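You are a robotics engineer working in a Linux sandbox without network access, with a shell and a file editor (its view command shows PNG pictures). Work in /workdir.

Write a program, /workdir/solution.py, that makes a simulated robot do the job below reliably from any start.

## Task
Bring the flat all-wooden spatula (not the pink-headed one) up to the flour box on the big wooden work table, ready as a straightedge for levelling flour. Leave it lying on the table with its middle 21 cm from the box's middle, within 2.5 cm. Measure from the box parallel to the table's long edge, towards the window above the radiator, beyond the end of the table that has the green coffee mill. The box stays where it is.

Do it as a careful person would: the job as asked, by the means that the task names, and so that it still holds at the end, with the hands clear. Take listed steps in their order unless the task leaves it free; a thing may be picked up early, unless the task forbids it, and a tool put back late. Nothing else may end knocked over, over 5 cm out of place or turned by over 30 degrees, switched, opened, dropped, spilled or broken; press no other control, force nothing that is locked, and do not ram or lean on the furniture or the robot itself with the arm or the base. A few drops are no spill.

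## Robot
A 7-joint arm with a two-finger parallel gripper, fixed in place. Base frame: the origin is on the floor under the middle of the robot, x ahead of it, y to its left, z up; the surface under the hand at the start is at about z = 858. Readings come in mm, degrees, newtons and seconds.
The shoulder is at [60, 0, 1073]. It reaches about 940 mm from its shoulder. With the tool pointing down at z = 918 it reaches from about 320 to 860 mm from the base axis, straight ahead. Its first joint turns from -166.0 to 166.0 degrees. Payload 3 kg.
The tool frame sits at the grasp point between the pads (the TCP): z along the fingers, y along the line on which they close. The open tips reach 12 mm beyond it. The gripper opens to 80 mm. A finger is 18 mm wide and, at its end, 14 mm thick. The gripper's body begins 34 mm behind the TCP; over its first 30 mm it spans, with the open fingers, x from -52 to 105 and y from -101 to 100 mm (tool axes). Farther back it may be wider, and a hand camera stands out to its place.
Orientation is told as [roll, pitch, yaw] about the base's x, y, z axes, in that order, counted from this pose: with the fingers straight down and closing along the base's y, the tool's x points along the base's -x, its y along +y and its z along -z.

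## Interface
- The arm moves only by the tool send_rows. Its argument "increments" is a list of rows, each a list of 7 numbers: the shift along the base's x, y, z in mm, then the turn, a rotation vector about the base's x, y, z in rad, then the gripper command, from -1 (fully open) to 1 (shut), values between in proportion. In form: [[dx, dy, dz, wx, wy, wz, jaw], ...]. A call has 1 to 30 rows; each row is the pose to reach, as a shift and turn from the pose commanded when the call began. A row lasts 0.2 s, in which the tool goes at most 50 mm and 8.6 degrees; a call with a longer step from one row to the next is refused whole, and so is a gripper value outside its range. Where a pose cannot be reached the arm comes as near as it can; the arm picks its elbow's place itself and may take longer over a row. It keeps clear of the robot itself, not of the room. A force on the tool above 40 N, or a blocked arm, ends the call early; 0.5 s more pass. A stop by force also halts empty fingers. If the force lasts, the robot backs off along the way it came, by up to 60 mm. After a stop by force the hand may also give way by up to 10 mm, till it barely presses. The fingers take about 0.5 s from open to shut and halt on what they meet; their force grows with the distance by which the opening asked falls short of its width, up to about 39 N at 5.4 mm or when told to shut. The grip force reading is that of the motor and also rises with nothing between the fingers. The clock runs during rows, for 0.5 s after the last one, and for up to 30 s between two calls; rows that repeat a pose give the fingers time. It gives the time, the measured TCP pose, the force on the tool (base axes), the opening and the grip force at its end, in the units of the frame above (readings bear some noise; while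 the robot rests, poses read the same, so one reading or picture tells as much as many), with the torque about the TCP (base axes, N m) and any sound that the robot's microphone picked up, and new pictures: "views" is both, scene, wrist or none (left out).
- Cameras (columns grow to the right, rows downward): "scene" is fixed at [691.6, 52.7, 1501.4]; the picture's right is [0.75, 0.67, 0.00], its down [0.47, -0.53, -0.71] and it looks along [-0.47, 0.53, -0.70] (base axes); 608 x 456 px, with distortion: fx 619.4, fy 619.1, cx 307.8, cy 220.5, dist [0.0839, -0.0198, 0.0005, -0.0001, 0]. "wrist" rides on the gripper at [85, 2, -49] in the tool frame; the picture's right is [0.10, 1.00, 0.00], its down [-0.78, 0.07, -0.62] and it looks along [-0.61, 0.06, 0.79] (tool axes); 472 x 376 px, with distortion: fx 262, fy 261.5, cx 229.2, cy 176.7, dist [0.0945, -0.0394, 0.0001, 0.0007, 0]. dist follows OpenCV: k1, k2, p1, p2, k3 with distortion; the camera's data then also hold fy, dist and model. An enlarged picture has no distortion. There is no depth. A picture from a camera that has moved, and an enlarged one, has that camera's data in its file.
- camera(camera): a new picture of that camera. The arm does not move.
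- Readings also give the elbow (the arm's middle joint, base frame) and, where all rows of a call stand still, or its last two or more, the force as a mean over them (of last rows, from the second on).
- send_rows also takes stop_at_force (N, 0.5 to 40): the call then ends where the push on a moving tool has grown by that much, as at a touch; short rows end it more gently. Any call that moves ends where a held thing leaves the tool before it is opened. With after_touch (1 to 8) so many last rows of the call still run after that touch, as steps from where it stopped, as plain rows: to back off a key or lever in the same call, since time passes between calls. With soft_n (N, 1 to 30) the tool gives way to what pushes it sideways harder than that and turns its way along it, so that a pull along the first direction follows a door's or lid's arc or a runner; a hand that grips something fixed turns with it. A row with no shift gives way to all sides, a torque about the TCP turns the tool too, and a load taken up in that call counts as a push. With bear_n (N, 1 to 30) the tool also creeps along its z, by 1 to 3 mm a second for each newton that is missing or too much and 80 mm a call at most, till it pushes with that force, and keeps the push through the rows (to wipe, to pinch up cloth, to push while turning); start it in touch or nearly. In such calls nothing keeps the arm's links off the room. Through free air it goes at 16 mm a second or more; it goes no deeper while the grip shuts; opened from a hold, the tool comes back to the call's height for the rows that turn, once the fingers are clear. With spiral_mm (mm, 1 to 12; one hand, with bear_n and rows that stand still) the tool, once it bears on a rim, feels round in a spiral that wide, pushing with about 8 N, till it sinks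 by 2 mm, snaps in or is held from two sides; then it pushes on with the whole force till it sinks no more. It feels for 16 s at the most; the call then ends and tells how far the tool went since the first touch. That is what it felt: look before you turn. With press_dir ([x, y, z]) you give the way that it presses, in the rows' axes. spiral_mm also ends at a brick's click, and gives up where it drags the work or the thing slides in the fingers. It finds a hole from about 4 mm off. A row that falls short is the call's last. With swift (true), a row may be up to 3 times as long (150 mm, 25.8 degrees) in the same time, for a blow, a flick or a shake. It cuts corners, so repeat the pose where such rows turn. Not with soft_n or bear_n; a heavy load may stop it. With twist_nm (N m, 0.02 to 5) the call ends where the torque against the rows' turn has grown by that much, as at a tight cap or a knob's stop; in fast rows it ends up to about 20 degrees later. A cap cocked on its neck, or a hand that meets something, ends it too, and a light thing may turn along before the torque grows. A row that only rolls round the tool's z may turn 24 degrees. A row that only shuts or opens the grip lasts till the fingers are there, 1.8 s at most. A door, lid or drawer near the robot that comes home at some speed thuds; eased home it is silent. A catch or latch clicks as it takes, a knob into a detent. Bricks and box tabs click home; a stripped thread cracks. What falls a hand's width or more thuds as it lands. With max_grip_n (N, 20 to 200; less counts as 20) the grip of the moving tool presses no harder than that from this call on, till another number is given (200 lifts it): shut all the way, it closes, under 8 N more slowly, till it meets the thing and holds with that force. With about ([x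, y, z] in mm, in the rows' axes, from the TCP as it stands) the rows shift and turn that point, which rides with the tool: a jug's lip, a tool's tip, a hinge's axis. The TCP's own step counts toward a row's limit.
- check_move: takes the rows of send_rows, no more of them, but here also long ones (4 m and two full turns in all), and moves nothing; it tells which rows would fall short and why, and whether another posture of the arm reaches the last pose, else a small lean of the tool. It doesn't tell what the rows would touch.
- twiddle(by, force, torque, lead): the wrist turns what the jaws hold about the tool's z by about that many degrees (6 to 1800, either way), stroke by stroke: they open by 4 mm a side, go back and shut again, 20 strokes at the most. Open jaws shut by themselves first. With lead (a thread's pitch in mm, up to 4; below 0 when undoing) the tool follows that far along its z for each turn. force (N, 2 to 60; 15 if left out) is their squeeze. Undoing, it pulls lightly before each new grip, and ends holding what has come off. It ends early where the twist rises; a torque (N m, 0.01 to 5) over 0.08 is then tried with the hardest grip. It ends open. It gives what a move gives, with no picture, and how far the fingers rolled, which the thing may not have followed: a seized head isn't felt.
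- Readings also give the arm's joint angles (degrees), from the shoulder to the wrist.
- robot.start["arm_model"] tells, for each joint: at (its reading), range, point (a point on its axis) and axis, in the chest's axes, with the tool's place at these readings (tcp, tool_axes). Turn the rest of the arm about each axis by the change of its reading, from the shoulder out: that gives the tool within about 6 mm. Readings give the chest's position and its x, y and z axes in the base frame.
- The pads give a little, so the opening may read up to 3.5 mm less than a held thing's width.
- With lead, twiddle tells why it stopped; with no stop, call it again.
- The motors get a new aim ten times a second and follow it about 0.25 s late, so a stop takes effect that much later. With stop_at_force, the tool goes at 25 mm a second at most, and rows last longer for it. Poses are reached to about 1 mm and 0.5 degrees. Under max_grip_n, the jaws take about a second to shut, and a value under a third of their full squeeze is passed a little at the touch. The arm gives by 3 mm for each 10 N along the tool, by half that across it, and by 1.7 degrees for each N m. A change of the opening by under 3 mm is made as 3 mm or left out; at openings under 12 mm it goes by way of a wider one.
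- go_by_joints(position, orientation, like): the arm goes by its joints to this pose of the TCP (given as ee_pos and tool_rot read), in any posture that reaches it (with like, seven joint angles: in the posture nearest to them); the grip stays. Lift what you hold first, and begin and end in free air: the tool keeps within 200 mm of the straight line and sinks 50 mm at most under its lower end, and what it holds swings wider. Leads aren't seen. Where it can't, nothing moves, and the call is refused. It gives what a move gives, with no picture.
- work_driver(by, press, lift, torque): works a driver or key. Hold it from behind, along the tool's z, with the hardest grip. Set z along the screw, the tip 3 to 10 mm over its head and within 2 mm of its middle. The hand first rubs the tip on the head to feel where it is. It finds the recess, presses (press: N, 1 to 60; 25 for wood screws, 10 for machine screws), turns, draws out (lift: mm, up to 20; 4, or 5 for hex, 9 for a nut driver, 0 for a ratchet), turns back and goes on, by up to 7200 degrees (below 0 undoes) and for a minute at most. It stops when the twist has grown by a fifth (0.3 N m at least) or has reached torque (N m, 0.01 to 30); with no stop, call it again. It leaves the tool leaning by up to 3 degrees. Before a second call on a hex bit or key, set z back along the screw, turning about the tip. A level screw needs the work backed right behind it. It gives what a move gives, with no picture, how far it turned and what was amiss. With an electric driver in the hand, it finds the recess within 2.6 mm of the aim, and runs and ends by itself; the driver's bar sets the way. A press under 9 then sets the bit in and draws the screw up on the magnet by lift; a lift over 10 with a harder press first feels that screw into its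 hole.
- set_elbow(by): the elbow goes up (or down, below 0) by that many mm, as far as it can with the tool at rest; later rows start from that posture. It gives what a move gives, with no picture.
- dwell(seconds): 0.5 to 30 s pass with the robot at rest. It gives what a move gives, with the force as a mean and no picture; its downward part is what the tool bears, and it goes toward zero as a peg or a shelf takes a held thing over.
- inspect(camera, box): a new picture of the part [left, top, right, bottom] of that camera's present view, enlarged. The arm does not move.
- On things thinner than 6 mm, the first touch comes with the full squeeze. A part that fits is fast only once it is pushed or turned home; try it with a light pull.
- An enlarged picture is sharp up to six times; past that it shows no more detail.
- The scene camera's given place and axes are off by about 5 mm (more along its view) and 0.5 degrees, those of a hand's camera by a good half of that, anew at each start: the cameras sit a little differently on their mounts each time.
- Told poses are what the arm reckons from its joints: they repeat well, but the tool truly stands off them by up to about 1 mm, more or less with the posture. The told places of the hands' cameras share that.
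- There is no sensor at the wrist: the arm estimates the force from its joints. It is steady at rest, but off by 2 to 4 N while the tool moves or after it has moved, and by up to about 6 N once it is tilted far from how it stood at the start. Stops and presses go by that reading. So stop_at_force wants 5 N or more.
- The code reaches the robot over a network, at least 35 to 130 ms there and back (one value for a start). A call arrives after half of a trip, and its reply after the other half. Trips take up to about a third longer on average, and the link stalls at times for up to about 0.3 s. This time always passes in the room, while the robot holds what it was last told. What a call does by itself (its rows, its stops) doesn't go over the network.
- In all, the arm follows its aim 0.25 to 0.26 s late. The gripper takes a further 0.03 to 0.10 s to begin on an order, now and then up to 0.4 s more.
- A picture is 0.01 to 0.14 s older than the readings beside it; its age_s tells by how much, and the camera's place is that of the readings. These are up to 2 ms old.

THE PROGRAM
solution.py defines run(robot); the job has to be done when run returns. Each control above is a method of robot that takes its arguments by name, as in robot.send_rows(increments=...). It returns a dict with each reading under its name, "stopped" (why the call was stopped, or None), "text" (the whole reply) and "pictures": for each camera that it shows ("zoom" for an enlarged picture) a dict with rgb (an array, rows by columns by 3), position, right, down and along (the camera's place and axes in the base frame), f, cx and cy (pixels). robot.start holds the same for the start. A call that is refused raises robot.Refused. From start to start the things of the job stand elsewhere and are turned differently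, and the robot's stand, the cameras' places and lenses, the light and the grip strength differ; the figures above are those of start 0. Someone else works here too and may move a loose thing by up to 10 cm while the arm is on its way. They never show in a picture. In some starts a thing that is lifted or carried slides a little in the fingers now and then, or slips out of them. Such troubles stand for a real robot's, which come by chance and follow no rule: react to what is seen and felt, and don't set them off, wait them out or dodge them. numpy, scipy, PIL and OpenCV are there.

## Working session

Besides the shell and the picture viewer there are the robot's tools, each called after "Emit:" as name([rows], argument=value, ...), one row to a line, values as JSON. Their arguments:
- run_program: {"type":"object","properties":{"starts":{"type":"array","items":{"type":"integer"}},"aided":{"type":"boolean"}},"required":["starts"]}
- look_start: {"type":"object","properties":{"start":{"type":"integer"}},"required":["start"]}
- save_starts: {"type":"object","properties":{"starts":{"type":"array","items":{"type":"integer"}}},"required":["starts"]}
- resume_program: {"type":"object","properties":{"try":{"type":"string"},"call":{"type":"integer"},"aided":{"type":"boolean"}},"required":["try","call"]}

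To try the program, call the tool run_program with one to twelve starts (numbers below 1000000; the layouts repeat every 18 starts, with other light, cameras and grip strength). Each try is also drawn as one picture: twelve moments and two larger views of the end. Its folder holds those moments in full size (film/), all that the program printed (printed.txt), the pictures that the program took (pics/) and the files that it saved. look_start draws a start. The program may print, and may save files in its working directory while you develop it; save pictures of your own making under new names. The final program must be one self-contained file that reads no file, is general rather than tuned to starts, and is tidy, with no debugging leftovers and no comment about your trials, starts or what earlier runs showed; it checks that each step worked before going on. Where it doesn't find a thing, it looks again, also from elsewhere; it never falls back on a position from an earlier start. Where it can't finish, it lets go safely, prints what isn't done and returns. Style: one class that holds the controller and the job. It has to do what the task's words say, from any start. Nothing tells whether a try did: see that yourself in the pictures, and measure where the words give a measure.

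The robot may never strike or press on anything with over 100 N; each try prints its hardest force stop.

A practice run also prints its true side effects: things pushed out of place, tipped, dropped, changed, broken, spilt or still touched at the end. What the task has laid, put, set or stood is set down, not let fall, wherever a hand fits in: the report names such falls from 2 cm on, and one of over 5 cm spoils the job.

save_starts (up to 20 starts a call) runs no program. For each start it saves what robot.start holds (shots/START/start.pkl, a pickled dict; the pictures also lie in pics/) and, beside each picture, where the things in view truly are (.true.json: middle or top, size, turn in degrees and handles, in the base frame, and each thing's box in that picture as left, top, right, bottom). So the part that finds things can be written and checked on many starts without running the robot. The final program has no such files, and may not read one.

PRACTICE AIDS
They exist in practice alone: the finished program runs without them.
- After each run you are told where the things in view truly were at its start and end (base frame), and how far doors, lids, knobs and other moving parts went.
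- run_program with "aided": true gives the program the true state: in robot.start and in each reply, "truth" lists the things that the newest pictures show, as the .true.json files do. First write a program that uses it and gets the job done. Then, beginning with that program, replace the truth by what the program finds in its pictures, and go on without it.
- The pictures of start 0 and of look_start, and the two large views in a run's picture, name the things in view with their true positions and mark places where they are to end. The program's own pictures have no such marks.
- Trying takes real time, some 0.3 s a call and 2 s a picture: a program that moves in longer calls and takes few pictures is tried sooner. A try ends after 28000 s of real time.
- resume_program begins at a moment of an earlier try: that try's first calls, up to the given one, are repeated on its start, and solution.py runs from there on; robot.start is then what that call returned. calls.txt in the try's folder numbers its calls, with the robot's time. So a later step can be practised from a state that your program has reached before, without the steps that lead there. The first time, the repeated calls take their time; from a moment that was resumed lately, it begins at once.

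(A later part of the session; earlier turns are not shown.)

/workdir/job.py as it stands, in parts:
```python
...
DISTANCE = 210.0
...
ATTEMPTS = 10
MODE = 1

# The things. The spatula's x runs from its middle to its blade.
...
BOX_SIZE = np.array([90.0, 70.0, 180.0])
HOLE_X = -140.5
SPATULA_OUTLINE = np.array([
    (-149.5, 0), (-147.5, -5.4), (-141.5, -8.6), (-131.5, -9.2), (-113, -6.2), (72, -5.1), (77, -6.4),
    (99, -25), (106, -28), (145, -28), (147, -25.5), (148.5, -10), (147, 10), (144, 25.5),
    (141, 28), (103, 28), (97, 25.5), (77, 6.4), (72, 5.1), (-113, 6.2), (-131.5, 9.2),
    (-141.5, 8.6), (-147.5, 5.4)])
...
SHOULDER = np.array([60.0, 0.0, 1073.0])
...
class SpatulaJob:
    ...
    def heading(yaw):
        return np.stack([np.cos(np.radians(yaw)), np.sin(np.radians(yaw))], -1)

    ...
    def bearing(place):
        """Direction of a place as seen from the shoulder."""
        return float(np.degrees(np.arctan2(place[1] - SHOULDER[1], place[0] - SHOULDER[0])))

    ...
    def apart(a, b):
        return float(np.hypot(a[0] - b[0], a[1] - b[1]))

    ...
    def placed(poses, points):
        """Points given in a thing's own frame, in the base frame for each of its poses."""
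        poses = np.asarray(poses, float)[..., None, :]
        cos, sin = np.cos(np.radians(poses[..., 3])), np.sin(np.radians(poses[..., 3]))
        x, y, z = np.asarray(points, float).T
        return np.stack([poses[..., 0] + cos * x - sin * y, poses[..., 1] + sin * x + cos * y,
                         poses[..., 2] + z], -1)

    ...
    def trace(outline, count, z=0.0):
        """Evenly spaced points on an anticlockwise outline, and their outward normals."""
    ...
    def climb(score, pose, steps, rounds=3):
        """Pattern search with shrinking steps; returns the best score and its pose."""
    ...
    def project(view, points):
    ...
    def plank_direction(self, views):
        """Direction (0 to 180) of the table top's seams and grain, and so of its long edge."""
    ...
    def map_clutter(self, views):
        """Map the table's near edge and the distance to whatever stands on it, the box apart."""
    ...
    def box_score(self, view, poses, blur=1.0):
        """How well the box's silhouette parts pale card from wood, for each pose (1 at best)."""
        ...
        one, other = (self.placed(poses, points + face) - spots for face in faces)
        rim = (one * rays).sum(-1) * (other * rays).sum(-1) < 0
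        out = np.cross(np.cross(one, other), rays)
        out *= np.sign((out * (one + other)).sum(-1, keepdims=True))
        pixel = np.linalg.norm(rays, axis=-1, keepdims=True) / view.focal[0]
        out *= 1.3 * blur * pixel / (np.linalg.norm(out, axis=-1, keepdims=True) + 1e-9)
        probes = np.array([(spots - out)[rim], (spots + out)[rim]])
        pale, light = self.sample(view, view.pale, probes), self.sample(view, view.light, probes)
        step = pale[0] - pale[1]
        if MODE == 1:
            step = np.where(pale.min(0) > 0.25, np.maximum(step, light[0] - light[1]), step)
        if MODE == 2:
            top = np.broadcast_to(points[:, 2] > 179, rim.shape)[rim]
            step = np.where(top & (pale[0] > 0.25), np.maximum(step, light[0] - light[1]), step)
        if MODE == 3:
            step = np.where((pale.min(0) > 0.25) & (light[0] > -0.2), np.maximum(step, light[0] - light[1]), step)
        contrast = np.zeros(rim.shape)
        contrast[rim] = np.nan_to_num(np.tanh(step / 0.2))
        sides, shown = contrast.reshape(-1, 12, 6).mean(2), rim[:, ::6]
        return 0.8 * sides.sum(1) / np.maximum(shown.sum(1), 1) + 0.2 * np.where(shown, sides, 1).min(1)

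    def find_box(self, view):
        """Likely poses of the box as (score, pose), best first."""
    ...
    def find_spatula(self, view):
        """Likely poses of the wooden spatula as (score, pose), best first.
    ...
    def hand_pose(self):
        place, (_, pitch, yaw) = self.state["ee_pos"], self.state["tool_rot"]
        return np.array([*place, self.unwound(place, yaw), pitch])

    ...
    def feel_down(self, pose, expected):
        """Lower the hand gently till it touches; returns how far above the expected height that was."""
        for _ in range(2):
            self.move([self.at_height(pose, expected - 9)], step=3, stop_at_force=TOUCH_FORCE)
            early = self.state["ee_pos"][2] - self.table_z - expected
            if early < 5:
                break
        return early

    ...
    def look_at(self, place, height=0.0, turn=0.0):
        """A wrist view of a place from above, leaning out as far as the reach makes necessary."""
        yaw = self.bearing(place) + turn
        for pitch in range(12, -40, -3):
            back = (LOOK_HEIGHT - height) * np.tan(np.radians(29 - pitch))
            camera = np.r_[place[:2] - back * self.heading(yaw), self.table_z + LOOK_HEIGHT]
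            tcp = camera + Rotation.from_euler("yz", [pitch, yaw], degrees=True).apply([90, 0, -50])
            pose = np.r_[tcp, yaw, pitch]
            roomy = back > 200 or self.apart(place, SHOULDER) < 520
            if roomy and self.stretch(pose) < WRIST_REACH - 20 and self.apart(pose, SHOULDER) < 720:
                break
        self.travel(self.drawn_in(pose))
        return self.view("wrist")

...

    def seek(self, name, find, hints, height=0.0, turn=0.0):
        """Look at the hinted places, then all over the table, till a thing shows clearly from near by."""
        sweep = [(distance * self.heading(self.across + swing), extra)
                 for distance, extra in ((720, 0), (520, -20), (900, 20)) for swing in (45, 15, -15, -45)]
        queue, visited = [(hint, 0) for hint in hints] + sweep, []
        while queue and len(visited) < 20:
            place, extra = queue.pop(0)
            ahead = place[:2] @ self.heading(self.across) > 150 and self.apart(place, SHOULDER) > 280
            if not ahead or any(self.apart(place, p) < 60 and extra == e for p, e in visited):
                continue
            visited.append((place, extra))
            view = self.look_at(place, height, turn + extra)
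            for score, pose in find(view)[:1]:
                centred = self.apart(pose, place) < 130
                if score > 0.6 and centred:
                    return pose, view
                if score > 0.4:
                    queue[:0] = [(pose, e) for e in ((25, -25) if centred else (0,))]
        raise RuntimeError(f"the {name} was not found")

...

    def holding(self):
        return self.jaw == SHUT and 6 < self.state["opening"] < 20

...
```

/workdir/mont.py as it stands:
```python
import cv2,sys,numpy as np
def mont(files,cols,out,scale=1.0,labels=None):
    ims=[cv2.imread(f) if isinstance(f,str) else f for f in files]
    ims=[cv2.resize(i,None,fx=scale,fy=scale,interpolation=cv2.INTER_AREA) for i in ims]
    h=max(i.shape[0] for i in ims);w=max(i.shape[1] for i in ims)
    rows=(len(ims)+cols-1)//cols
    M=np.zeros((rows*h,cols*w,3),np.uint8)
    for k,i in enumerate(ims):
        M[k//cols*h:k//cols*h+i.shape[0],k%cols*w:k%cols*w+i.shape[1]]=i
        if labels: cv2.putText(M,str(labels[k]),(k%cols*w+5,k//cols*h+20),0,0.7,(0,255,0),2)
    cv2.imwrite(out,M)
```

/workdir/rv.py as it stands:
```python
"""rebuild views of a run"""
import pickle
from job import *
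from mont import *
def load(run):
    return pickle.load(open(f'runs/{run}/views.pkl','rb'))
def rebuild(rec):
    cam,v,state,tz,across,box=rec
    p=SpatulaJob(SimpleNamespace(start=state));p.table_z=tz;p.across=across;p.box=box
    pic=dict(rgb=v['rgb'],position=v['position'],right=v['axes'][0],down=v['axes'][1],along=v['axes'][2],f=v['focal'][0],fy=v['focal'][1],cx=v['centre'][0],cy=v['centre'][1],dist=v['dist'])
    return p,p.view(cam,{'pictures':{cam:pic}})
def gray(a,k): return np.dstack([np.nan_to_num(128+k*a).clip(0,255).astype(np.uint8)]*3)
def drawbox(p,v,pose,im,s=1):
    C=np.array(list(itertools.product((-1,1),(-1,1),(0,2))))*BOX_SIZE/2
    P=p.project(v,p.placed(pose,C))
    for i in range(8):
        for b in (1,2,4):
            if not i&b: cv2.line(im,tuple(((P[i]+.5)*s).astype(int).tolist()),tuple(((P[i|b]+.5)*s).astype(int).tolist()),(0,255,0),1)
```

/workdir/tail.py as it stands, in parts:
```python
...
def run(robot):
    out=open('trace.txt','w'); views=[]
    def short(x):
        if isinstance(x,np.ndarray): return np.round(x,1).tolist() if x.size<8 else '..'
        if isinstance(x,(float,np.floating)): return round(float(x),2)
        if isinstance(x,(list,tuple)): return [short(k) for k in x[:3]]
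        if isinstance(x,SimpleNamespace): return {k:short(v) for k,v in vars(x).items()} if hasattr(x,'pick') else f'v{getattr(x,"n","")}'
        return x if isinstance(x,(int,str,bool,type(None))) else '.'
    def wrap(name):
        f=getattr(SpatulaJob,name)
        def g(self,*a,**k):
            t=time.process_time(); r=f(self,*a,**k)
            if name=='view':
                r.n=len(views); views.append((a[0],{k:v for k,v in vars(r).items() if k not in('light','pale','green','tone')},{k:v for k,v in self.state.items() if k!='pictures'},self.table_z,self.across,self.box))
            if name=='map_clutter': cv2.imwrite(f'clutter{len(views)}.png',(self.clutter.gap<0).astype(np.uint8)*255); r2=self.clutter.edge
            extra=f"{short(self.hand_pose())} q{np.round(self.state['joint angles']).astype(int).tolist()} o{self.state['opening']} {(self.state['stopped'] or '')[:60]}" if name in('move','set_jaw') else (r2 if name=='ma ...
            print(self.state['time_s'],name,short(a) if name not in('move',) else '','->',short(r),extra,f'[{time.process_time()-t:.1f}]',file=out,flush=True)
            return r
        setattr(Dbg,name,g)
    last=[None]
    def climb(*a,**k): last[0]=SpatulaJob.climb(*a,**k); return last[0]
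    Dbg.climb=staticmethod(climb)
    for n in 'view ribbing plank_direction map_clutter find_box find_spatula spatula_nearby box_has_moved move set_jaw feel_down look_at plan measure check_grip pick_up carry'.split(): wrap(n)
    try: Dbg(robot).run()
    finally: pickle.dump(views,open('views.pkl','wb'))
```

```bash
cd /workdir && python3 - <<'EOF'
s=open('job.py').read()
a=s.index("        step = pale[0] - pale[1]\n");b=s.index("        contrast = np.zeros(rim.shape)")
s=s[:a]+'''        # Before pale things in the background, the box's top still stands out by its brightness.
        top = (spots[rim][:, 2] > self.table_z + 0.95 * BOX_SIZE[2]) if 0 else np.broadcast_to(points[:, 2] == BOX_SIZE[2], rim.shape)[rim]
        step = np.maximum(pale[0] - pale[1], np.where(top & (pale[0] > 0.25), light[0] - light[1], -1))
'''.replace("(spots[rim][:, 2] > self.table_z + 0.95 * BOX_SIZE[2]) if 0 else ","")+s[b:]
s=s.replace("\nMODE = 1","")
a=s.index("    def seek(self");b=s.index("    def holding(self)")
s=s[:a]+'''    def sightings(self, find, hints, height, turn):
        """Look at the hinted places, then all over the table; yields whatever shows from near by."""
        sweep = [(distance * self.heading(self.across + swing), extra)
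                 for distance, extra in ((720, 0), (520, -20), (900, 20)) for swing in (45, 15, -15, -45)]
        queue, visited = [(hint, 0) for hint in hints] + sweep, []
        while queue and len(visited) < 24:
            place, extra = queue.pop(0)
            ahead = place[:2] @ self.heading(self.across) > 150 and self.apart(place, SHOULDER) > 280
            if not ahead or any(self.apart(place, p) < 60 and extra == e for p, e in visited):
                continue
            visited.append((place, extra))
            view = self.look_at(place, height, turn + extra)
            fits = [fit for fit in find(view) if fit[0] > 0.45]
            for score, pose in fits:
                if self.apart(pose, place) < 130:
                    yield score, pose, view
            for score, pose in fits[:1]:
                queue[:0] = [(pose, e) for e in ((25, -25) if self.apart(pose, place) < 130 else (0,))]

    def locate_box(self, hints):
        """The box's pose, fitted to views from two sides, and these views."""
        height = BOX_SIZE[2] / 2
        for _, pose, view in self.sightings(self.find_box, hints, height, -22):
            views = [view, self.look_at(pose, height, self.hand_pose()[3] - self.bearing(pose) + 35)]
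            guesses = [pose] + [other for _, other in self.find_box(views[1])]
            score, pose = max((self.climb(lambda p: sum(self.box_score(v, p) for v in views) / 2, guess, (4, 4, 3, 3))
                               for guess in guesses), key=lambda fit: fit[0])
            if score > 0.6 and abs(pose[2] - self.table_z) < 22:
                return pose, views
        raise RuntimeError("the flour box was not found")

    def locate_spatula(self, hints):
        hints = hints + self.hints(self.find_spatula, [self.view("scene")])
        for score, pose, view in self.sightings(self.find_spatula, hints, 0.0, -10):
            if score > 0.6:
                return pose, view
        raise RuntimeError("the wooden spatula was not found")

    def goal(self):
        return self.box[:2] + DISTANCE * self.heading(self.across + 90 * self.window_side)

    def measure(self, box_hints, spatula_hints):
        """Look at the box, at the goal and at the spatula afresh; returns the spatula's pose."""
        first_time = self.box is None
        self.box, views = self.locate_box(box_hints)
        views.append(self.look_at(self.goal(), turn=10))
        if first_time:
            self.table_z = float(self.box[2])
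            self.across += (self.plank_direction(views) - self.across) % 180 - 90
        found = [pose for score, pose in self.find_spatula(views[-1])[:1] if score > 0.6]
        if found and self.apart(found[0], self.goal()) < 100:
            spatula = found[0]
        else:
            spatula, view = self.locate_spatula(found + spatula_hints)
            views.append(view)
        self.map_clutter(views)
        return spatula

'''+s[b:]
s=s.replace("self.apart(pose, SHOULDER) < 720","self.apart(pose, SHOULDER) < 780")
s=s.replace("expected - 9)], step=3,","expected - 9)], step=1.5,")
open('job.py','w').write(s)
t=open('tail.py').read()
t=t.replace("look_at plan measure","look_at locate_box plan measure").replace("if name=='spatula_nearby' else","if name in('spatula_nearby','locate_box') else")
open('tail.py','w').write(t)
EOF
cat job.py tail.py > solution.py && python3 -c "import solution"
```

```text
(no output)
```

Emit:
run_program(starts=[12,8,11,14,17,7])

```text
start 12: the program ran to its end; ended at 320 s after 245 calls; force stops 0; side effects: none; picture: runs/008_start12/film.png
truly, at the start (base frame, mm): wooden spatula middle [297.0, 311.0, 875.0], turned 85.0 degrees; work table top [794.0, 568.0, 869.0], turned 92.0 degrees
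truly, at the end (base frame, mm): wooden spatula middle [297.0, 311.0, 875.0], turned 85.0 degrees; work table top [794.0, 568.0, 869.0], turned 92.0 degrees; timer dial middle [599.0, 237.0, 919.0], turned to 0.0 degrees (shut 0.0, open 330.0); wind-up timer middle [599.0, 237.0, 889.0], turned -69.0 degrees
truly, parts that move: timer dial turns from 0 (shut) to 330 (open) degrees: 0 at the start, 0 to 0 on the way, 0 at the end
Not done: the spatula still lies 507 mm from its place by the flour box.

start 8: the program ran to its end; ended at 74 s after 53 calls; force stops 0; side effects: none; picture: runs/008_start8/film.png
truly, at the start (base frame, mm): wooden spatula middle [359.0, 408.0, 872.0], turned 74.0 degrees; work table top [801.0, 557.0, 866.0], turned 91.0 degrees; silicone spatula middle [278.0, 747.0, 872.0], turned 77.0 degrees
truly, at the end (base frame, mm): wooden spatula middle [533.0, 631.0, 872.0], turned 49.0 degrees; work table top [801.0, 557.0, 866.0], turned 91.0 degrees; flour box middle [524.0, 840.0, 956.0], turned 91.0 degrees; wind-up timer middle [611.0, 236.0, 886.0], turned -94.0 degrees
truly, parts that move: timer dial turns from 0 (shut) to 330 (open) degrees: 0 at the start, 0 to 0 on the way, 0 at the end
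Done: the spatula lies 2 mm from its place by the flour box.

start 11: the program ran to its end; ended at 99 s after 76 calls; force stops 0; side effects: none; picture: runs/008_start11/film.png
truly, at the start (base frame, mm): wooden spatula middle [450.0, 460.0, 858.0], turned 108.0 degrees; work table top [784.0, 621.0, 853.0], turned 96.0 degrees
truly, at the end (base frame, mm): wooden spatula middle [599.0, 654.0, 858.0], turned 58.0 degrees; work table top [784.0, 621.0, 853.0], turned 96.0 degrees; timer dial middle [569.0, 284.0, 903.0], turned to 0.0 degrees (shut 0.0, open 330.0); wind-up timer middle [569.0, 284.0, 873.0], turned -61.0 degrees; flour box middle [570.0, 858.0, 943.0], turned 96.0 degrees
truly, parts that move: timer dial turns from 0 (shut) to 330 (open) degrees: 0 at the start, 0 to 0 on the way, 0 at the end
Done: the spatula lies 2 mm from its place by the flour box.

start 14: the program ran to its end; ended at 98 s after 75 calls; force stops 0; side effects: none; picture: runs/008_start14/film.png
truly, at the start (base frame, mm): wooden spatula middle [566.0, 372.0, 871.0], turned 92.0 degrees; timer dial middle [666.0, 181.0, 916.0], turned to 0.0 degrees (shut 0.0, open 330.0); wind-up timer middle [666.0, 181.0, 886.0], turned -145.0 degrees; stewed apple piece middle [461.0, -141.0, 881.0], turned 63.0 degrees; stewed apple piece middle [426.0, -161.0, 880.0], turned 69.0 degrees; stewed apple bowl middle [448.0, -165.0, 891.0], turned 63.0 degrees
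truly, at the end (base frame, mm): wooden spatula middle [703.0, 518.0, 871.0], turned 50.0 degrees; work table top [836.0, 520.0, 866.0], turned 91.0 degrees; timer dial middle [666.0, 181.0, 916.0], turned to 0.0 degrees (shut 0.0, open 330.0); wind-up timer middle [666.0, 181.0, 886.0], turned -145.0 degrees; food mill crank middle [981.0, 330.0, 1098.0], turned to -0.0 degrees (shut 0.0, open 360.0); flour box middle [690.0, 722.0, 956.0], turned 91.0 degrees; mill paddle middle [979.0, 375.0, 1014.0], turned to -0.0 degrees (shut 0.0, open 360.0); food mill middle [987.0, 342.0, 971.0], turned -89.0 degrees
truly, parts that move: timer dial turns from 0 (shut) to 330 (open) degrees: 0 at the start, 0 to 0 on the way, 0 at the end; food mill crank turns from 0 (shut) to 360 (open) degrees: -0 at the start, -0 to -0 on the way, -0 at the end; mill paddle turns from 0 (shut) to 360 (open) degrees: -0 at the start, -0 to -0 on the way, -0 at the end
Done: the spatula lies 6 mm from its place by the flour box.

start 17: the program ran to its end; ended at 148 s after 113 calls; force stops 0; side effects: none; picture: runs/008_start17/film.png
truly, at the start (base frame, mm): wooden spatula middle [507.0, 645.0, 865.0], turned 89.0 degrees; work table top [869.0, 459.0, 859.0], turned 89.0 degrees
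truly, at the end (base frame, mm): wooden spatula middle [728.0, 466.0, 865.0], turned 51.0 degrees; work table top [869.0, 459.0, 859.0], turned 89.0 degrees; timer dial middle [643.0, 142.0, 910.0], turned to 0.0 degrees (shut 0.0, open 330.0); wind-up timer middle [643.0, 142.0, 879.0], turned -127.0 degrees; food mill crank middle [1006.0, 264.0, 1092.0], turned to -0.0 degrees (shut 0.0, open 360.0); flour box middle [727.0, 676.0, 949.0], turned 89.0 degrees; mill paddle middle [1007.0, 309.0, 1007.0], turned to -0.0 degrees (shut 0.0, open 360.0); food mill middle [1013.0, 275.0, 965.0], turned -91.0 degrees
truly, parts that move: timer dial turns from 0 (shut) to 330 (open) degrees: 0 at the start, 0 to 0 on the way, 0 at the end; food mill crank turns from 0 (shut) to 360 (open) degrees: -0 at the start, -0 to -0 on the way, -0 at the end; mill paddle turns from 0 (shut) to 360 (open) degrees: -0 at the start, -0 to -0 on the way, -0 at the end
Done: the spatula lies 4 mm from its place by the flour box.

start 7: the program ran to its end; ended at 106 s after 77 calls; force stops 0; side effects: none; picture: runs/008_start7/film.png
truly, at the start (base frame, mm): wooden spatula middle [452.0, 330.0, 869.0], turned 171.0 degrees; work table top [541.0, 755.0, 863.0], turned 175.0 degrees; flour box middle [150.0, 721.0, 953.0], turned 175.0 degrees; silicone spatula middle [93.0, 276.0, 869.0], turned 166.0 degrees
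truly, at the end (base frame, mm): wooden spatula middle [361.0, 705.0, 869.0], turned 136.0 degrees; work table top [541.0, 755.0, 863.0], turned 175.0 degrees; flour box middle [150.0, 721.0, 953.0], turned 175.0 degrees
truly, parts that move: churn crank turns from 0 (shut) to 360 (open) degrees: 0 at the start, 0 to 0 on the way, 0 at the end; churn paddle turns from 0 (shut) to 360 (open) degrees: 0 at the start, 0 to 0 on the way, 0 at the end; nutcracker lever turns from 0 (shut) to 100 (open) degrees: 100 at the start, 100 to 100 on the way, 100 at the end; stoner plunger slides from 0 (shut) to 24 (open) mm: -0 at the start, -0 to -0 on the way, -0 at the end; timer dial turns from 0 (shut) to 330 (open) degrees: 0 at the start, 0 to 0 on the way, 0 at the end
Done: the spatula lies 4 mm from its place by the flour box.
```

```bash
cd /workdir && cat > tr.sh <<'EOF'
#!/bin/bash
# brief trace
for r in "$@"; do echo "== $r"; grep -v "set_jaw \[-\| view \| look_at\| move  -> True\|find_box\|plank_dir\|ribbing\|map_clutter\|find_spatula" runs/$r/trace.txt | sed -E "s/ (measure|locate_box|check_grip|pick_up|carry|feel_down) \[.*\] -> / \1 -> /; s/'body': '..', //; s/'//g" | cut -c1-${W:-230}; done
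EOF
chmod +x tr.sh; ./tr.sh 008_start12 | head -8; ./tr.sh 008_start11 008_start14 008_start17 008_start7
```

```text
== 008_start12
22.6 locate_box -> [[624.0, 902.0, 867.0, 91.8], [v4, v5]] [0.22, [483.0, 1039.0, 853.8, 97.2]] [1.1]
30.2 measure -> [297.8, 309.3, 867.0, 85.8] [[624.0, 902.0, 867.0, 91.8], 867.0, 1.5] [3.6]
34.1 plan [[297.8, 309.3, 867.0, 85.8], [629.5, 692.1]] -> {cost: 2.31, grip: [-105, 1], pick: [290.1, 204.6, 879.5, 85.8, 0.0], put: [561.7, 611.9, 879.5, 49.8, 0.0], middle: 105, via: [290.1, 204.6, 879.5, 85.8, 0.0]}  [0.2]
39.8 spatula_nearby [[297.8, 309.3, 867.0, 85.8]] -> [297.3, 308.8, 867.0, 86.3] [0.84, [297.3, 308.8, 867.0, 86.3]] [0.0]
44.3 move  -> False [289.8, 204.4, 881.5, 85.8, 0.0] q[41, -18, 1, 173, 1, 26, -45] o48.0 stopped in row 19: the force on the tool changed by as much  [0.0]
44.3 feel_down -> 2.0  [0.0]
45.0 spatula_nearby [[297.8, 309.3, 869.0, 85.8]] -> None [0.66, [308.8, 334.2, 869.0, 88.3]] [0.0]
== 008_start11
21.1 locate_box -> [[572.0, 857.0, 843.0, 97.5], [v4, v5]] [0.24, [419.0, 1019.0, 859.0, 189.8]] [0.9]
28.6 measure -> [449.6, 456.6, 843.0, 107.7] [[572.0, 857.0, 843.0, 97.5], 843.0, 6.5] [3.6]
33.0 plan [[449.6, 456.6, 843.0, 107.7], [595.8, 648.3]] -> {cost: 5.47, grip: [-35, 1], pick: [460.2, 423.2, 855.5, 107.7, -10.0], put: [578.1, 618.1, 855.5, 59.7, -10.0], middle: 35, via: [559.2, 600.7, 855.5, 59.7, -10.0]}  [0.
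38.5 spatula_nearby [[449.6, 456.6, 843.0, 107.7]] -> None [0.28, [466.5, 444.6, 843.0, 109.0]] [0.0]
38.5 pick_up -> False  [0.1]
49.3 locate_box -> [[571.0, 856.0, 845.2, 97.0], [v10, v11]] [0.16, [653.0, 999.0, 852.8, 152.0]] [1.0]
56.4 measure -> [396.0, 479.8, 843.0, 100.4] [[571.0, 856.0, 845.2, 97.0], 843.0, 6.5] [3.3]
60.3 plan [[396.0, 479.8, 843.0, 100.4], [594.8, 647.3]] -> {cost: 0.47, grip: [-85, 1], pick: [411.2, 396.2, 855.5, 100.4, 0.0], put: [550.2, 575.0, 855.5, 58.4, 0.0], middle: 85, via: [440.7, 445.6, 855.5, 79.4, 0.0]}  [0.2]
65.8 spatula_nearby [[396.0, 479.8, 843.0, 100.4]] -> [397.4, 480.2, 843.0, 100.6] [1.0, [397.4, 480.2, 843.0, 100.6]] [0.0]
69.3 move  -> False [410.8, 396.4, 865.0, 100.2, 0.0] q[49, 16, 0, 132, 0, 32, -52] o48.1 stopped in row 15: the force on the tool changed by as much  [0.0]
70.6 move  -> False [410.9, 396.4, 865.0, 100.2, 0.0] q[49, 16, 0, 132, 0, 32, -52] o48.1 stopped in row 4: the force on the tool changed by as much a [0.0]
70.6 feel_down -> 9.5  [0.0]
71.4 spatula_nearby [[396.0, 479.8, 852.5, 100.4]] -> [399.0, 476.7, 852.5, 100.1] [0.93, [399.0, 476.7, 852.5, 100.1]] [0.0]
72.8 set_jaw [1.0] -> None [411.3, 396.3, 866.5, 100.6, -0.3] q[48, 16, 0, 132, 0, 32, -53] o11.3  [0.0]
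72.8 spatula_nearby [[395.7, 479.8, 852.5, 100.6]] -> [396.2, 477.4, 852.5, 100.6] [0.99, [396.2, 477.4, 852.5, 100.6]] [0.0]
72.8 check_grip -> True  [0.0]
72.8 pick_up -> True  [0.1]
72.8 box_has_moved [] -> False  [0.4]
78.9 spatula_nearby [[594.5, 647.4, 874.5, 58.5]] -> [600.8, 641.8, 874.5, 55.8] [0.94, [600.8, 641.8, 874.5, 55.8]] [0.0]
78.9 check_grip -> True  [0.0]
84.1 move  -> False [552.1, 579.3, 866.5, 58.5, 0.0] q[52, 52, -4, 69, 4, 59, -10] o11.3 stopped in row 19: the force on the tool changed by as much  [0.0]
84.1 feel_down -> 0.0  [0.0]
84.1 carry -> None  [0.1]
96.0 locate_box -> [[572.0, 857.0, 843.5, 97.0], [v20, v21]] [0.16, [412.0, 1081.0, 840.2, 203.8]] [0.9]
98.6 measure -> [595.7, 646.4, 852.5, 57.8] [[572.0, 857.0, 843.5, 97.0], 852.5, 6.5] [1.7]
== 008_start14
20.6 locate_box -> [[692.0, 720.0, 861.2, 91.5], [v4, v5]] [0.19, [760.0, 932.0, 868.0, 161.0]] [0.9]
28.6 measure -> [566.1, 368.8, 861.2, 92.4] [[692.0, 720.0, 861.2, 91.5], 861.25, 1.5] [3.2]
32.9 plan [[566.1, 368.8, 861.2, 92.4], [697.5, 510.1]] -> {cost: 2.83, grip: [-65, 1], pick: [568.8, 303.8, 873.8, 92.4, 0.0], put: [656.1, 460.0, 873.8, 50.4, 0.0], middle: 65, via: [652.5, 461.9, 873.8, 50.4, 0.0]}  [0.2]
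38.4 spatula_nearby [[566.1, 368.8, 861.2, 92.4]] -> None [0.29, [570.0, 371.0, 861.2, 89.4]] [0.0]
38.4 pick_up -> False  [0.1]
48.8 locate_box -> [[692.0, 720.0, 861.2, 91.8], [v10, v11]] [0.16, [760.0, 965.0, 851.5, 73.5]] [0.9]
56.1 measure -> [614.2, 404.1, 861.2, 92.2] [[692.0, 720.0, 861.2, 91.8], 861.25, 1.5] [2.6]
60.0 plan [[614.2, 404.1, 861.2, 92.2], [697.5, 510.1]] -> {cost: 3.42, grip: [-35, 1], pick: [615.6, 369.1, 873.8, 92.2, 0.0], put: [675.1, 483.2, 873.8, 50.2, 0.0], middle: 35, via: [645.4, 426.1, 873.8, 71.2, 0.0]}  [0.2]
65.6 spatula_nearby [[614.2, 404.1, 861.2, 92.2]] -> [614.2, 404.1, 861.2, 92.5] [1.0, [614.2, 404.1, 861.2, 92.5]] [0.1]
70.0 move  -> False [615.9, 369.0, 878.1, 92.1, 0.1] q[32, 34, 2, 100, -2, 46, -58] o48.1 stopped in row 19: the force on the tool changed by as much  [0.0]
70.0 feel_down -> 4.35  [0.0]
70.7 spatula_nearby [[614.2, 404.1, 865.6, 92.2]] -> [614.4, 403.1, 865.6, 92.8] [0.95, [614.4, 403.1, 865.6, 92.8]] [0.0]
72.2 set_jaw [1.0] -> None [615.1, 369.4, 879.4, 92.2, -0.3] q[32, 34, 2, 100, -1, 46, -58] o10.8  [0.0]
72.2 spatula_nearby [[613.8, 404.4, 865.6, 92.2]] -> [613.8, 404.4, 865.6, 92.4] [1.0, [613.8, 404.4, 865.6, 92.4]] [0.0]
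72.2 check_grip -> True  [0.0]
72.2 pick_up -> True  [0.2]
72.2 box_has_moved [] -> False  [0.3]
78.0 spatula_nearby [[696.9, 510.4, 887.6, 50.6]] -> [692.6, 507.1, 887.6, 53.1] [0.94, [692.6, 507.1, 887.6, 53.1]] [0.0]
78.0 check_grip -> True  [0.0]
83.5 move  -> False [678.8, 488.6, 879.3, 50.2, 0.0] q[40, 60, -3, 53, 3, 67, -13] o10.8 stopped in row 20: the force on the tool changed by as much  [0.0]
83.5 feel_down -> -0.1  [0.0]
83.5 carry -> None  [0.1]
95.4 locate_box -> [[692.0, 720.0, 861.1, 91.2], [v20, v21]] [0.17, [761.0, 930.0, 867.8, 165.8]] [0.9]
97.8 measure -> [701.6, 513.8, 865.6, 50.1] [[692.0, 720.0, 861.1, 91.2], 865.6, 1.5] [1.6]
== 008_start17
21.7 locate_box -> [[727.0, 671.0, 855.5, 89.8], [v4, v5]] [0.14, [553.0, 944.0, 843.8, 88.2]] [0.9]
29.6 measure -> [507.7, 639.1, 855.5, 88.8] [[727.0, 671.0, 855.5, 89.8], 855.5, -1.0] [3.2]
33.6 plan [[507.7, 639.1, 855.5, 88.8], [723.3, 461.0]] -> {cost: 0.45, grip: [-85, 1], pick: [505.9, 554.1, 868.0, 88.8, 0.0], put: [671.9, 393.3, 868.0, 52.8, 0.0], middle: 85, via: [548.9, 313.7, 868.0, 52.8, 0.0]}  [0.2]
39.2 spatula_nearby [[507.7, 639.1, 855.5, 88.8]] -> [509.8, 643.0, 855.5, 88.8] [0.89, [509.8, 643.0, 855.5, 88.8]] [0.0]
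43.6 move  -> False [505.7, 554.5, 871.6, 88.8, 0.1] q[49, 42, 2, 87, -2, 52, -36] o48.0 stopped in row 19: the force on the tool changed by as much  [0.0]
43.6 feel_down -> 3.6  [0.0]
44.4 spatula_nearby [[507.7, 639.1, 859.1, 88.8]] -> [509.8, 640.5, 859.1, 88.8] [0.73, [509.8, 640.5, 859.1, 88.8]] [0.0]
45.9 set_jaw [1.0] -> None [505.1, 553.7, 873.0, 88.8, -0.1] q[49, 42, 2, 87, -2, 51, -36] o11.7  [0.0]
45.9 spatula_nearby [[506.9, 638.7, 859.1, 88.8]] -> [506.5, 642.1, 859.1, 89.6] [0.99, [506.5, 642.1, 859.1, 89.6]] [0.0]
45.9 check_grip -> True  [0.0]
45.9 pick_up -> True  [0.1]
45.9 box_has_moved [] -> False  [0.4]
51.9 move  -> False [570.8, 326.6, 894.6, 52.6, 0.0] q[38, 23, -6, 115, 3, 42, -22] o0.0 stopped in row 18: the held thing left the tool; the command [0.0]
51.9 carry -> None  [0.0]
61.8 locate_box -> [[727.0, 671.0, 855.8, 89.0], [v13, v14]] [0.13, [586.0, 741.0, 855.8, 175.0]] [0.9]
68.3 measure -> [598.2, 389.7, 859.1, 54.4] [[727.0, 671.0, 855.8, 89.0], 859.1, -1.0] [2.5]
71.3 plan [[598.2, 389.7, 859.1, 54.4], [723.3, 461.0]] -> {cost: 0.07, grip: [-85, 1], pick: [548.8, 320.5, 871.6, 54.5, 0.0], put: [667.0, 397.4, 871.6, 48.5, 0.0], middle: 85, via: [607.9, 359.0, 871.6, 51.5, 0.0]}  [0.2]
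76.9 spatula_nearby [[598.2, 389.7, 859.1, 54.4]] -> [601.3, 391.9, 859.1, 54.7] [0.96, [601.3, 391.9, 859.1, 54.7]] [0.0]
81.7 move  -> False [549.0, 320.7, 871.8, 54.5, -0.3] q[32, 22, 2, 120, -1, 37, -21] o48.0 stopped in row 20: the force on the tool changed by as much  [0.0]
81.7 feel_down -> 0.2  [0.0]
82.5 spatula_nearby [[598.2, 389.7, 859.3, 54.4]] -> [600.6, 393.5, 859.3, 56.0] [0.72, [600.6, 393.5, 859.3, 56.0]] [0.0]
84.0 set_jaw [1.0] -> None [549.0, 320.9, 872.9, 54.0, 0.1] q[32, 22, 1, 120, -1, 38, -20] o11.4  [0.0]
84.0 spatula_nearby [[599.0, 389.7, 859.3, 54.0]] -> [600.8, 391.9, 859.3, 55.0] [0.99, [600.8, 391.9, 859.3, 55.0]] [0.0]
84.0 check_grip -> True  [0.0]
84.0 pick_up -> True  [0.2]
84.0 box_has_moved [] -> False  [0.5]
87.7 move  -> False [623.0, 368.0, 894.8, 50.9, 0.1] q[32, 33, 1, 98, -1, 49, -17] o0.0 stopped in row 7: the held thing left the tool; the commande [0.0]
87.7 carry -> None  [0.0]
97.5 locate_box -> [[728.0, 672.0, 854.6, 89.8], [v22, v23]] [0.14, [591.0, 761.0, 852.6, 169.0]] [0.8]
105.1 measure -> [648.7, 420.5, 859.3, 50.6] [[728.0, 672.0, 854.6, 89.8], 859.3, -1.0] [2.8]
108.3 plan [[648.7, 420.5, 859.3, 50.6], [724.3, 462.0]] -> {cost: 0.0, grip: [-85, 1], pick: [594.7, 354.8, 871.8, 50.6, 0.0], put: [670.3, 396.4, 871.8, 50.6, 0.0], middle: 85, via: [594.7, 354.8, 871.8, 50.6, 0.0]}  [0.2]
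114.8 spatula_nearby [[648.7, 420.5, 859.3, 50.6]] -> [651.6, 423.3, 859.3, 51.3] [0.85, [651.6, 423.3, 859.3, 51.3]] [0.0]
120.0 move  -> False [594.9, 355.3, 871.6, 50.5, 0.1] q[35, 31, -1, 106, 1, 43, -18] o48.0 stopped in row 23: the force on the tool changed by as much  [0.0]
120.0 feel_down -> -0.2  [0.0]
120.8 spatula_nearby [[648.7, 420.5, 859.1, 50.6]] -> [648.5, 426.1, 859.1, 53.3] [0.69, [648.5, 426.1, 859.1, 53.3]] [0.0]
122.5 set_jaw [1.0] -> None [594.3, 354.7, 872.8, 50.6, 0.1] q[35, 30, -1, 106, 1, 43, -18] o11.4  [0.0]
122.5 spatula_nearby [[648.3, 420.4, 859.1, 50.6]] -> [651.1, 424.2, 859.1, 51.8] [0.99, [651.1, 424.2, 859.1, 51.8]] [0.0]
122.5 check_grip -> True  [0.0]
122.5 pick_up -> True  [0.2]
122.5 box_has_moved [] -> False  [0.5]
126.6 spatula_nearby [[723.6, 462.3, 881.1, 50.5]] -> [725.2, 461.0, 881.1, 50.5] [0.98, [725.2, 461.0, 881.1, 50.5]] [0.0]
126.6 check_grip -> True  [0.0]
131.8 move  -> False [667.7, 392.4, 872.7, 50.6, 0.1] q[33, 44, -1, 83, 1, 54, -18] o11.4 stopped in row 19: the force on the tool changed by as much  [0.0]
131.8 feel_down -> -0.1  [0.0]
131.8 carry -> None  [0.1]
144.9 locate_box -> [[727.0, 671.0, 855.8, 89.2], [v32, v33]] [0.13, [595.0, 785.0, 842.4, 169.8]] [0.9]
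147.4 measure -> [725.6, 458.0, 859.1, 50.1] [[727.0, 671.0, 855.8, 89.2], 859.1, -1.0] [1.5]
== 008_start7
16.0 move  -> False [-245.5, 574.5, 1240.6, 108.0, -36.6] q[121, -3, -2, 110, -11, 37, 17] o80.1  [0.0]
40.0 move  -> False [-415.6, 544.3, 1265.1, 60.6, -38.8] q[106, 50, 81, 54, -92, 110, 89] o80.1  [0.0]
50.7 locate_box -> [[151.0, 725.0, 864.0, 175.8], [v12, v13]] [0.28, [140.0, 1154.0, 862.8, 185.5]] [4.8]
58.9 measure -> [455.8, 331.6, 864.0, 171.4] [[151.0, 725.0, 864.0, 175.8], 864.0, 85.0] [7.3]
65.1 plan [[455.8, 331.6, 864.0, 171.4], [360.2, 706.7]] -> {cost: 0.4, grip: [-85, 1], pick: [539.8, 319.0, 876.5, 171.4, 0.0], put: [420.8, 647.1, 876.5, 135.4, 0.0], middle: 85, via: [440.3, 603.0, 876.5, 135.4, 0.0]}  [0.3]
70.7 spatula_nearby [[455.8, 331.6, 864.0, 171.4]] -> [451.0, 329.6, 864.0, 171.2] [0.98, [451.0, 329.6, 864.0, 171.2]] [0.0]
75.5 move  -> False [539.6, 319.1, 874.9, 171.3, 0.0] q[40, 21, -6, 122, 4, 37, -140] o47.9 stopped in row 21: the force on the tool changed by as much  [0.0]
75.5 feel_down -> -1.6  [0.0]
76.3 spatula_nearby [[455.8, 331.6, 862.4, 171.4]] -> [452.5, 328.6, 862.4, 171.7] [0.98, [452.5, 328.6, 862.4, 171.7]] [0.0]
77.8 set_jaw [1.0] -> None [539.5, 318.9, 876.2, 171.4, 0.0] q[40, 21, -6, 122, 4, 37, -140] o11.2  [0.0]
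77.8 spatula_nearby [[455.5, 331.6, 862.4, 171.4]] -> [452.5, 332.1, 862.4, 171.7] [0.99, [452.5, 332.1, 862.4, 171.7]] [0.0]
77.8 check_grip -> True  [0.0]
77.8 pick_up -> True  [0.1]
77.8 box_has_moved [] -> False  [0.3]
84.7 spatula_nearby [[360.3, 706.4, 884.4, 135.9]] -> [358.2, 707.0, 884.4, 136.2] [0.97, [358.2, 707.0, 884.4, 136.2]] [0.0]
84.7 check_grip -> True  [0.0]
89.9 move  -> False [424.9, 643.1, 876.1, 135.4, 0.2] q[64, 47, -5, 77, 4, 56, -77] o11.2 stopped in row 19: the force on the tool changed by as much  [0.0]
89.9 feel_down -> -0.1  [0.0]
89.9 carry -> None  [0.1]
103.3 locate_box -> [[151.0, 725.0, 863.4, 175.0], [v22, v23]] [0.2, [11.0, 1155.0, 869.2, 183.8]] [0.8]
106.0 measure -> [363.0, 709.5, 862.4, 135.5] [[151.0, 725.0, 863.4, 175.0], 862.4, 85.0] [1.6]
```

```bash
cd /workdir && ./tr.sh 008_start12 | grep "plan\|nearby" | cut -c1-150 | head -24; grep "find_box\|look_at" runs/008_start7/trace.txt | head -20 | cut -c1-200; cat >> rv.py <<'EOF'
def drawsp(p,v,pose,im,s=1,col=(0,255,0)):
    P=p.project(v,p.placed(pose,p.trace(SPATULA_OUTLINE,300,6.)[0]))
    for x in P:
        if np.abs(x).max()<3000: cv2.circle(im,tuple(((x+.5)*s).astype(int).tolist()),1,col,-1)
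    x=p.project(v,p.placed(pose,[(HOLE_X,0,10)]))[0]
    if np.abs(x).max()<3000: cv2.circle(im,tuple(((x+.5)*s).astype(int).tolist()),3,col,-1)
EOF
cat > t6.py <<'EOF'
from rv import *
V=load('008_start12');ims=[]
for n,z in ((9,867),(10,869)):
    p,v=rebuild(V[n]);a=np.ascontiguousarray(v.rgb[...,::-1]);b=a.copy();drawsp(p,v,[297.3,308.8,z,86],b);ims+=[a,b,gray(v.tone,250)]
mont(ims,3,'pics/m.png')
EOF
python3 t6.py
```

```text
34.1 plan [[297.8, 309.3, 867.0, 85.8], [629.5, 692.1]] -> {cost: 2.31, grip: [-105, 1], pick: [290.1, 204.6, 879.5, 85.8, 0.0], put: [561.7, 611.9, 8
39.8 spatula_nearby [[297.8, 309.3, 867.0, 85.8]] -> [297.3, 308.8, 867.0, 86.3] [0.84, [297.3, 308.8, 867.0, 86.3]] [0.0]
45.0 spatula_nearby [[297.8, 309.3, 869.0, 85.8]] -> None [0.66, [308.8, 334.2, 869.0, 88.3]] [0.0]
67.5 plan [[298.1, 308.6, 867.0, 85.6], [629.5, 692.1]] -> {cost: 2.45, grip: [-85, 1], pick: [291.6, 223.9, 879.5, 85.6, -10.0], put: [574.5, 627.3, 
73.2 spatula_nearby [[298.1, 308.6, 867.0, 85.6]] -> None [0.37, [293.8, 309.4, 867.0, 86.4]] [0.0]
95.8 plan [[297.8, 308.5, 867.0, 85.6], [629.5, 692.1]] -> {cost: 2.45, grip: [-85, 1], pick: [291.4, 223.7, 879.5, 85.6, -10.0], put: [574.5, 627.3, 
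101.4 spatula_nearby [[297.8, 308.5, 867.0, 85.6]] -> None [0.36, [296.6, 310.6, 867.0, 86.6]] [0.0]
124.5 plan [[298.0, 308.6, 867.0, 85.5], [629.5, 692.1]] -> {cost: 2.45, grip: [-85, 1], pick: [291.3, 223.9, 879.5, 85.5, -10.0], put: [574.3, 627.4,
130.1 spatula_nearby [[298.0, 308.6, 867.0, 85.5]] -> None [0.36, [296.2, 309.8, 867.0, 86.5]] [0.1]
153.0 plan [[297.8, 308.6, 867.0, 85.6], [629.5, 692.1]] -> {cost: 2.45, grip: [-85, 1], pick: [291.4, 223.9, 879.5, 85.6, -10.0], put: [574.5, 627.3,
158.7 spatula_nearby [[297.8, 308.6, 867.0, 85.6]] -> None [0.36, [296.6, 309.8, 867.0, 86.4]] [0.0]
181.6 plan [[297.5, 308.1, 867.0, 85.8], [629.5, 692.1]] -> {cost: 2.45, grip: [-85, 1], pick: [291.3, 223.3, 879.5, 85.8, -10.0], put: [574.6, 627.1,
187.2 spatula_nearby [[297.5, 308.1, 867.0, 85.8]] -> None [0.37, [296.7, 310.7, 867.0, 86.6]] [0.0]
210.1 plan [[297.7, 308.8, 867.0, 85.5], [629.5, 692.1]] -> {cost: 2.45, grip: [-85, 1], pick: [291.0, 224.0, 879.5, 85.5, -10.0], put: [574.3, 627.4,
215.7 spatula_nearby [[297.7, 308.8, 867.0, 85.5]] -> None [0.36, [295.9, 309.9, 867.0, 86.5]] [0.1]
238.7 plan [[298.5, 309.3, 867.0, 85.6], [629.5, 692.1]] -> {cost: 2.45, grip: [-85, 1], pick: [292.1, 224.5, 879.5, 85.6, -10.0], put: [574.5, 627.3,
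244.4 spatula_nearby [[298.5, 309.3, 867.0, 85.6]] -> None [0.37, [294.0, 309.6, 867.0, 86.4]] [0.1]
267.0 plan [[297.7, 308.7, 867.0, 85.6], [629.5, 692.1]] -> {cost: 2.45, grip: [-85, 1], pick: [291.3, 223.9, 879.5, 85.6, -10.0], put: [574.5, 627.3,
272.6 spatula_nearby [[297.7, 308.7, 867.0, 85.6]] -> None [0.36, [296.4, 310.8, 867.0, 86.6]] [0.1]
295.3 plan [[297.8, 308.9, 867.0, 85.6], [629.5, 692.1]] -> {cost: 2.45, grip: [-85, 1], pick: [291.4, 224.1, 879.5, 85.6, -10.0], put: [574.5, 627.3,
301.0 spatula_nearby [[297.8, 308.9, 867.0, 85.6]] -> None [0.34, [296.6, 310.5, 867.0, 86.4]] [0.1]
9.5 find_box ['v0'] -> []  [0.0]
9.5 find_box ['v1'] -> [[0.21, [606.0, 542.0, 828.5, 198.8]], [0.19, [878.0, 562.0, 842.5, 273.2]], [0.09, [653.0, 400.0, 875.2, 188.0]]]  [0.3]
9.5 find_box ['v2'] -> [[0.54, [537.0, 1049.0, 891.8, 179.0]], [0.39, [553.0, 528.0, 877.8, 192.0]], [0.37, [655.0, 391.0, 860.0, 262.2]]]  [0.4]
9.5 find_box ['v3'] -> [[0.57, [-348.0, 1157.0, 882.5, 133.8]], [0.55, [-352.0, 1168.0, 879.0, 141.5]], [0.55, [-273.0, 1144.0, 883.0, 322.8]]]  [0.5]
16.0 look_at [[-348.0, 1157.0, 882.5, 133.8], 90.0, -22] -> v4  [0.0]
16.0 find_box ['v4'] -> [[0.63, [-216.0, 1122.0, 902.5, 167.8]], [0.58, [-330.0, 903.0, 845.2, 166.2]], [0.44, [-78.0, 1191.0, 859.5, 290.0]]]  [0.4]
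19.4 look_at [[-216.0, 1122.0, 902.5, 167.8], 90.0, -22] -> v5  [0.0]
19.4 find_box ['v5'] -> [[0.6, [-192.0, 1231.0, 838.2, 218.2]], [0.46, [-54.0, 1197.0, 853.0, 247.8]], [0.26, [64.0, 1183.0, 852.2, 191.2]]]  [0.4]
23.3 look_at [[-192.0, 1231.0, 838.2, 218.2], 90.0, 15.53] -> v6  [0.0]
23.3 find_box ['v6'] -> [[0.41, [131.0, 1245.0, 856.0, 269.8]], [0.39, [-189.0, 1287.0, 819.0, 118.0]], [0.32, [28.0, 1246.0, 859.0, 255.8]]]  [0.4]
26.5 look_at [[-192.0, 1231.0, 838.2, 218.2], 90.0, 3] -> v7  [0.0]
26.5 find_box ['v7'] -> [[0.45, [-273.0, 1269.0, 814.5, 293.8]], [0.33, [-316.0, 882.0, 850.2, 170.5]], [0.32, [48.0, 1189.0, 864.0, 237.2]]]  [0.4]
29.9 look_at [[-273.0, 1269.0, 814.5, 293.8], 90.0, 34.5] -> v8  [0.0]
29.9 find_box ['v8'] -> [[0.4, [98.0, 1222.0, 894.0, 284.8]], [0.32, [-61.0, 1295.0, 830.5, 270.8]], [0.29, [-160.0, 1231.0, 854.0, 258.2]]]  [0.4]
33.7 look_at [[-273.0, 1269.0, 814.5, 293.8], 90.0, 3] -> v9  [0.0]
33.7 find_box ['v9'] -> [[0.38, [59.0, 1208.0, 870.0, 162.5]], [0.36, [-266.0, 1238.0, 850.0, 202.5]], [0.28, [-48.0, 1259.0, 841.2, 181.0]]]  [0.4]
40.0 look_at [[-273.0, 1269.0, 814.5, 293.8], 90.0, -47] -> v10  [0.0]
40.0 find_box ['v10'] -> [[0.62, [153.0, 726.0, 871.0, 178.8]], [0.6, [-322.0, 908.0, 842.5, 183.8]], [0.51, [-179.0, 1194.0, 857.8, 162.5]]]  [0.4]
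44.6 look_at [[-179.0, 1194.0, 857.8, 162.5], 90.0, -5.72] -> v11  [0.0]
44.6 find_box ['v11'] -> [[0.43, [-98.0, 1208.0, 867.5, 182.2]], [0.33, [55.0, 1191.0, 867.8, 202.0]], [0.33, [-226.0, 1210.0, 865.0, 177.0]]]  [0.3]
```

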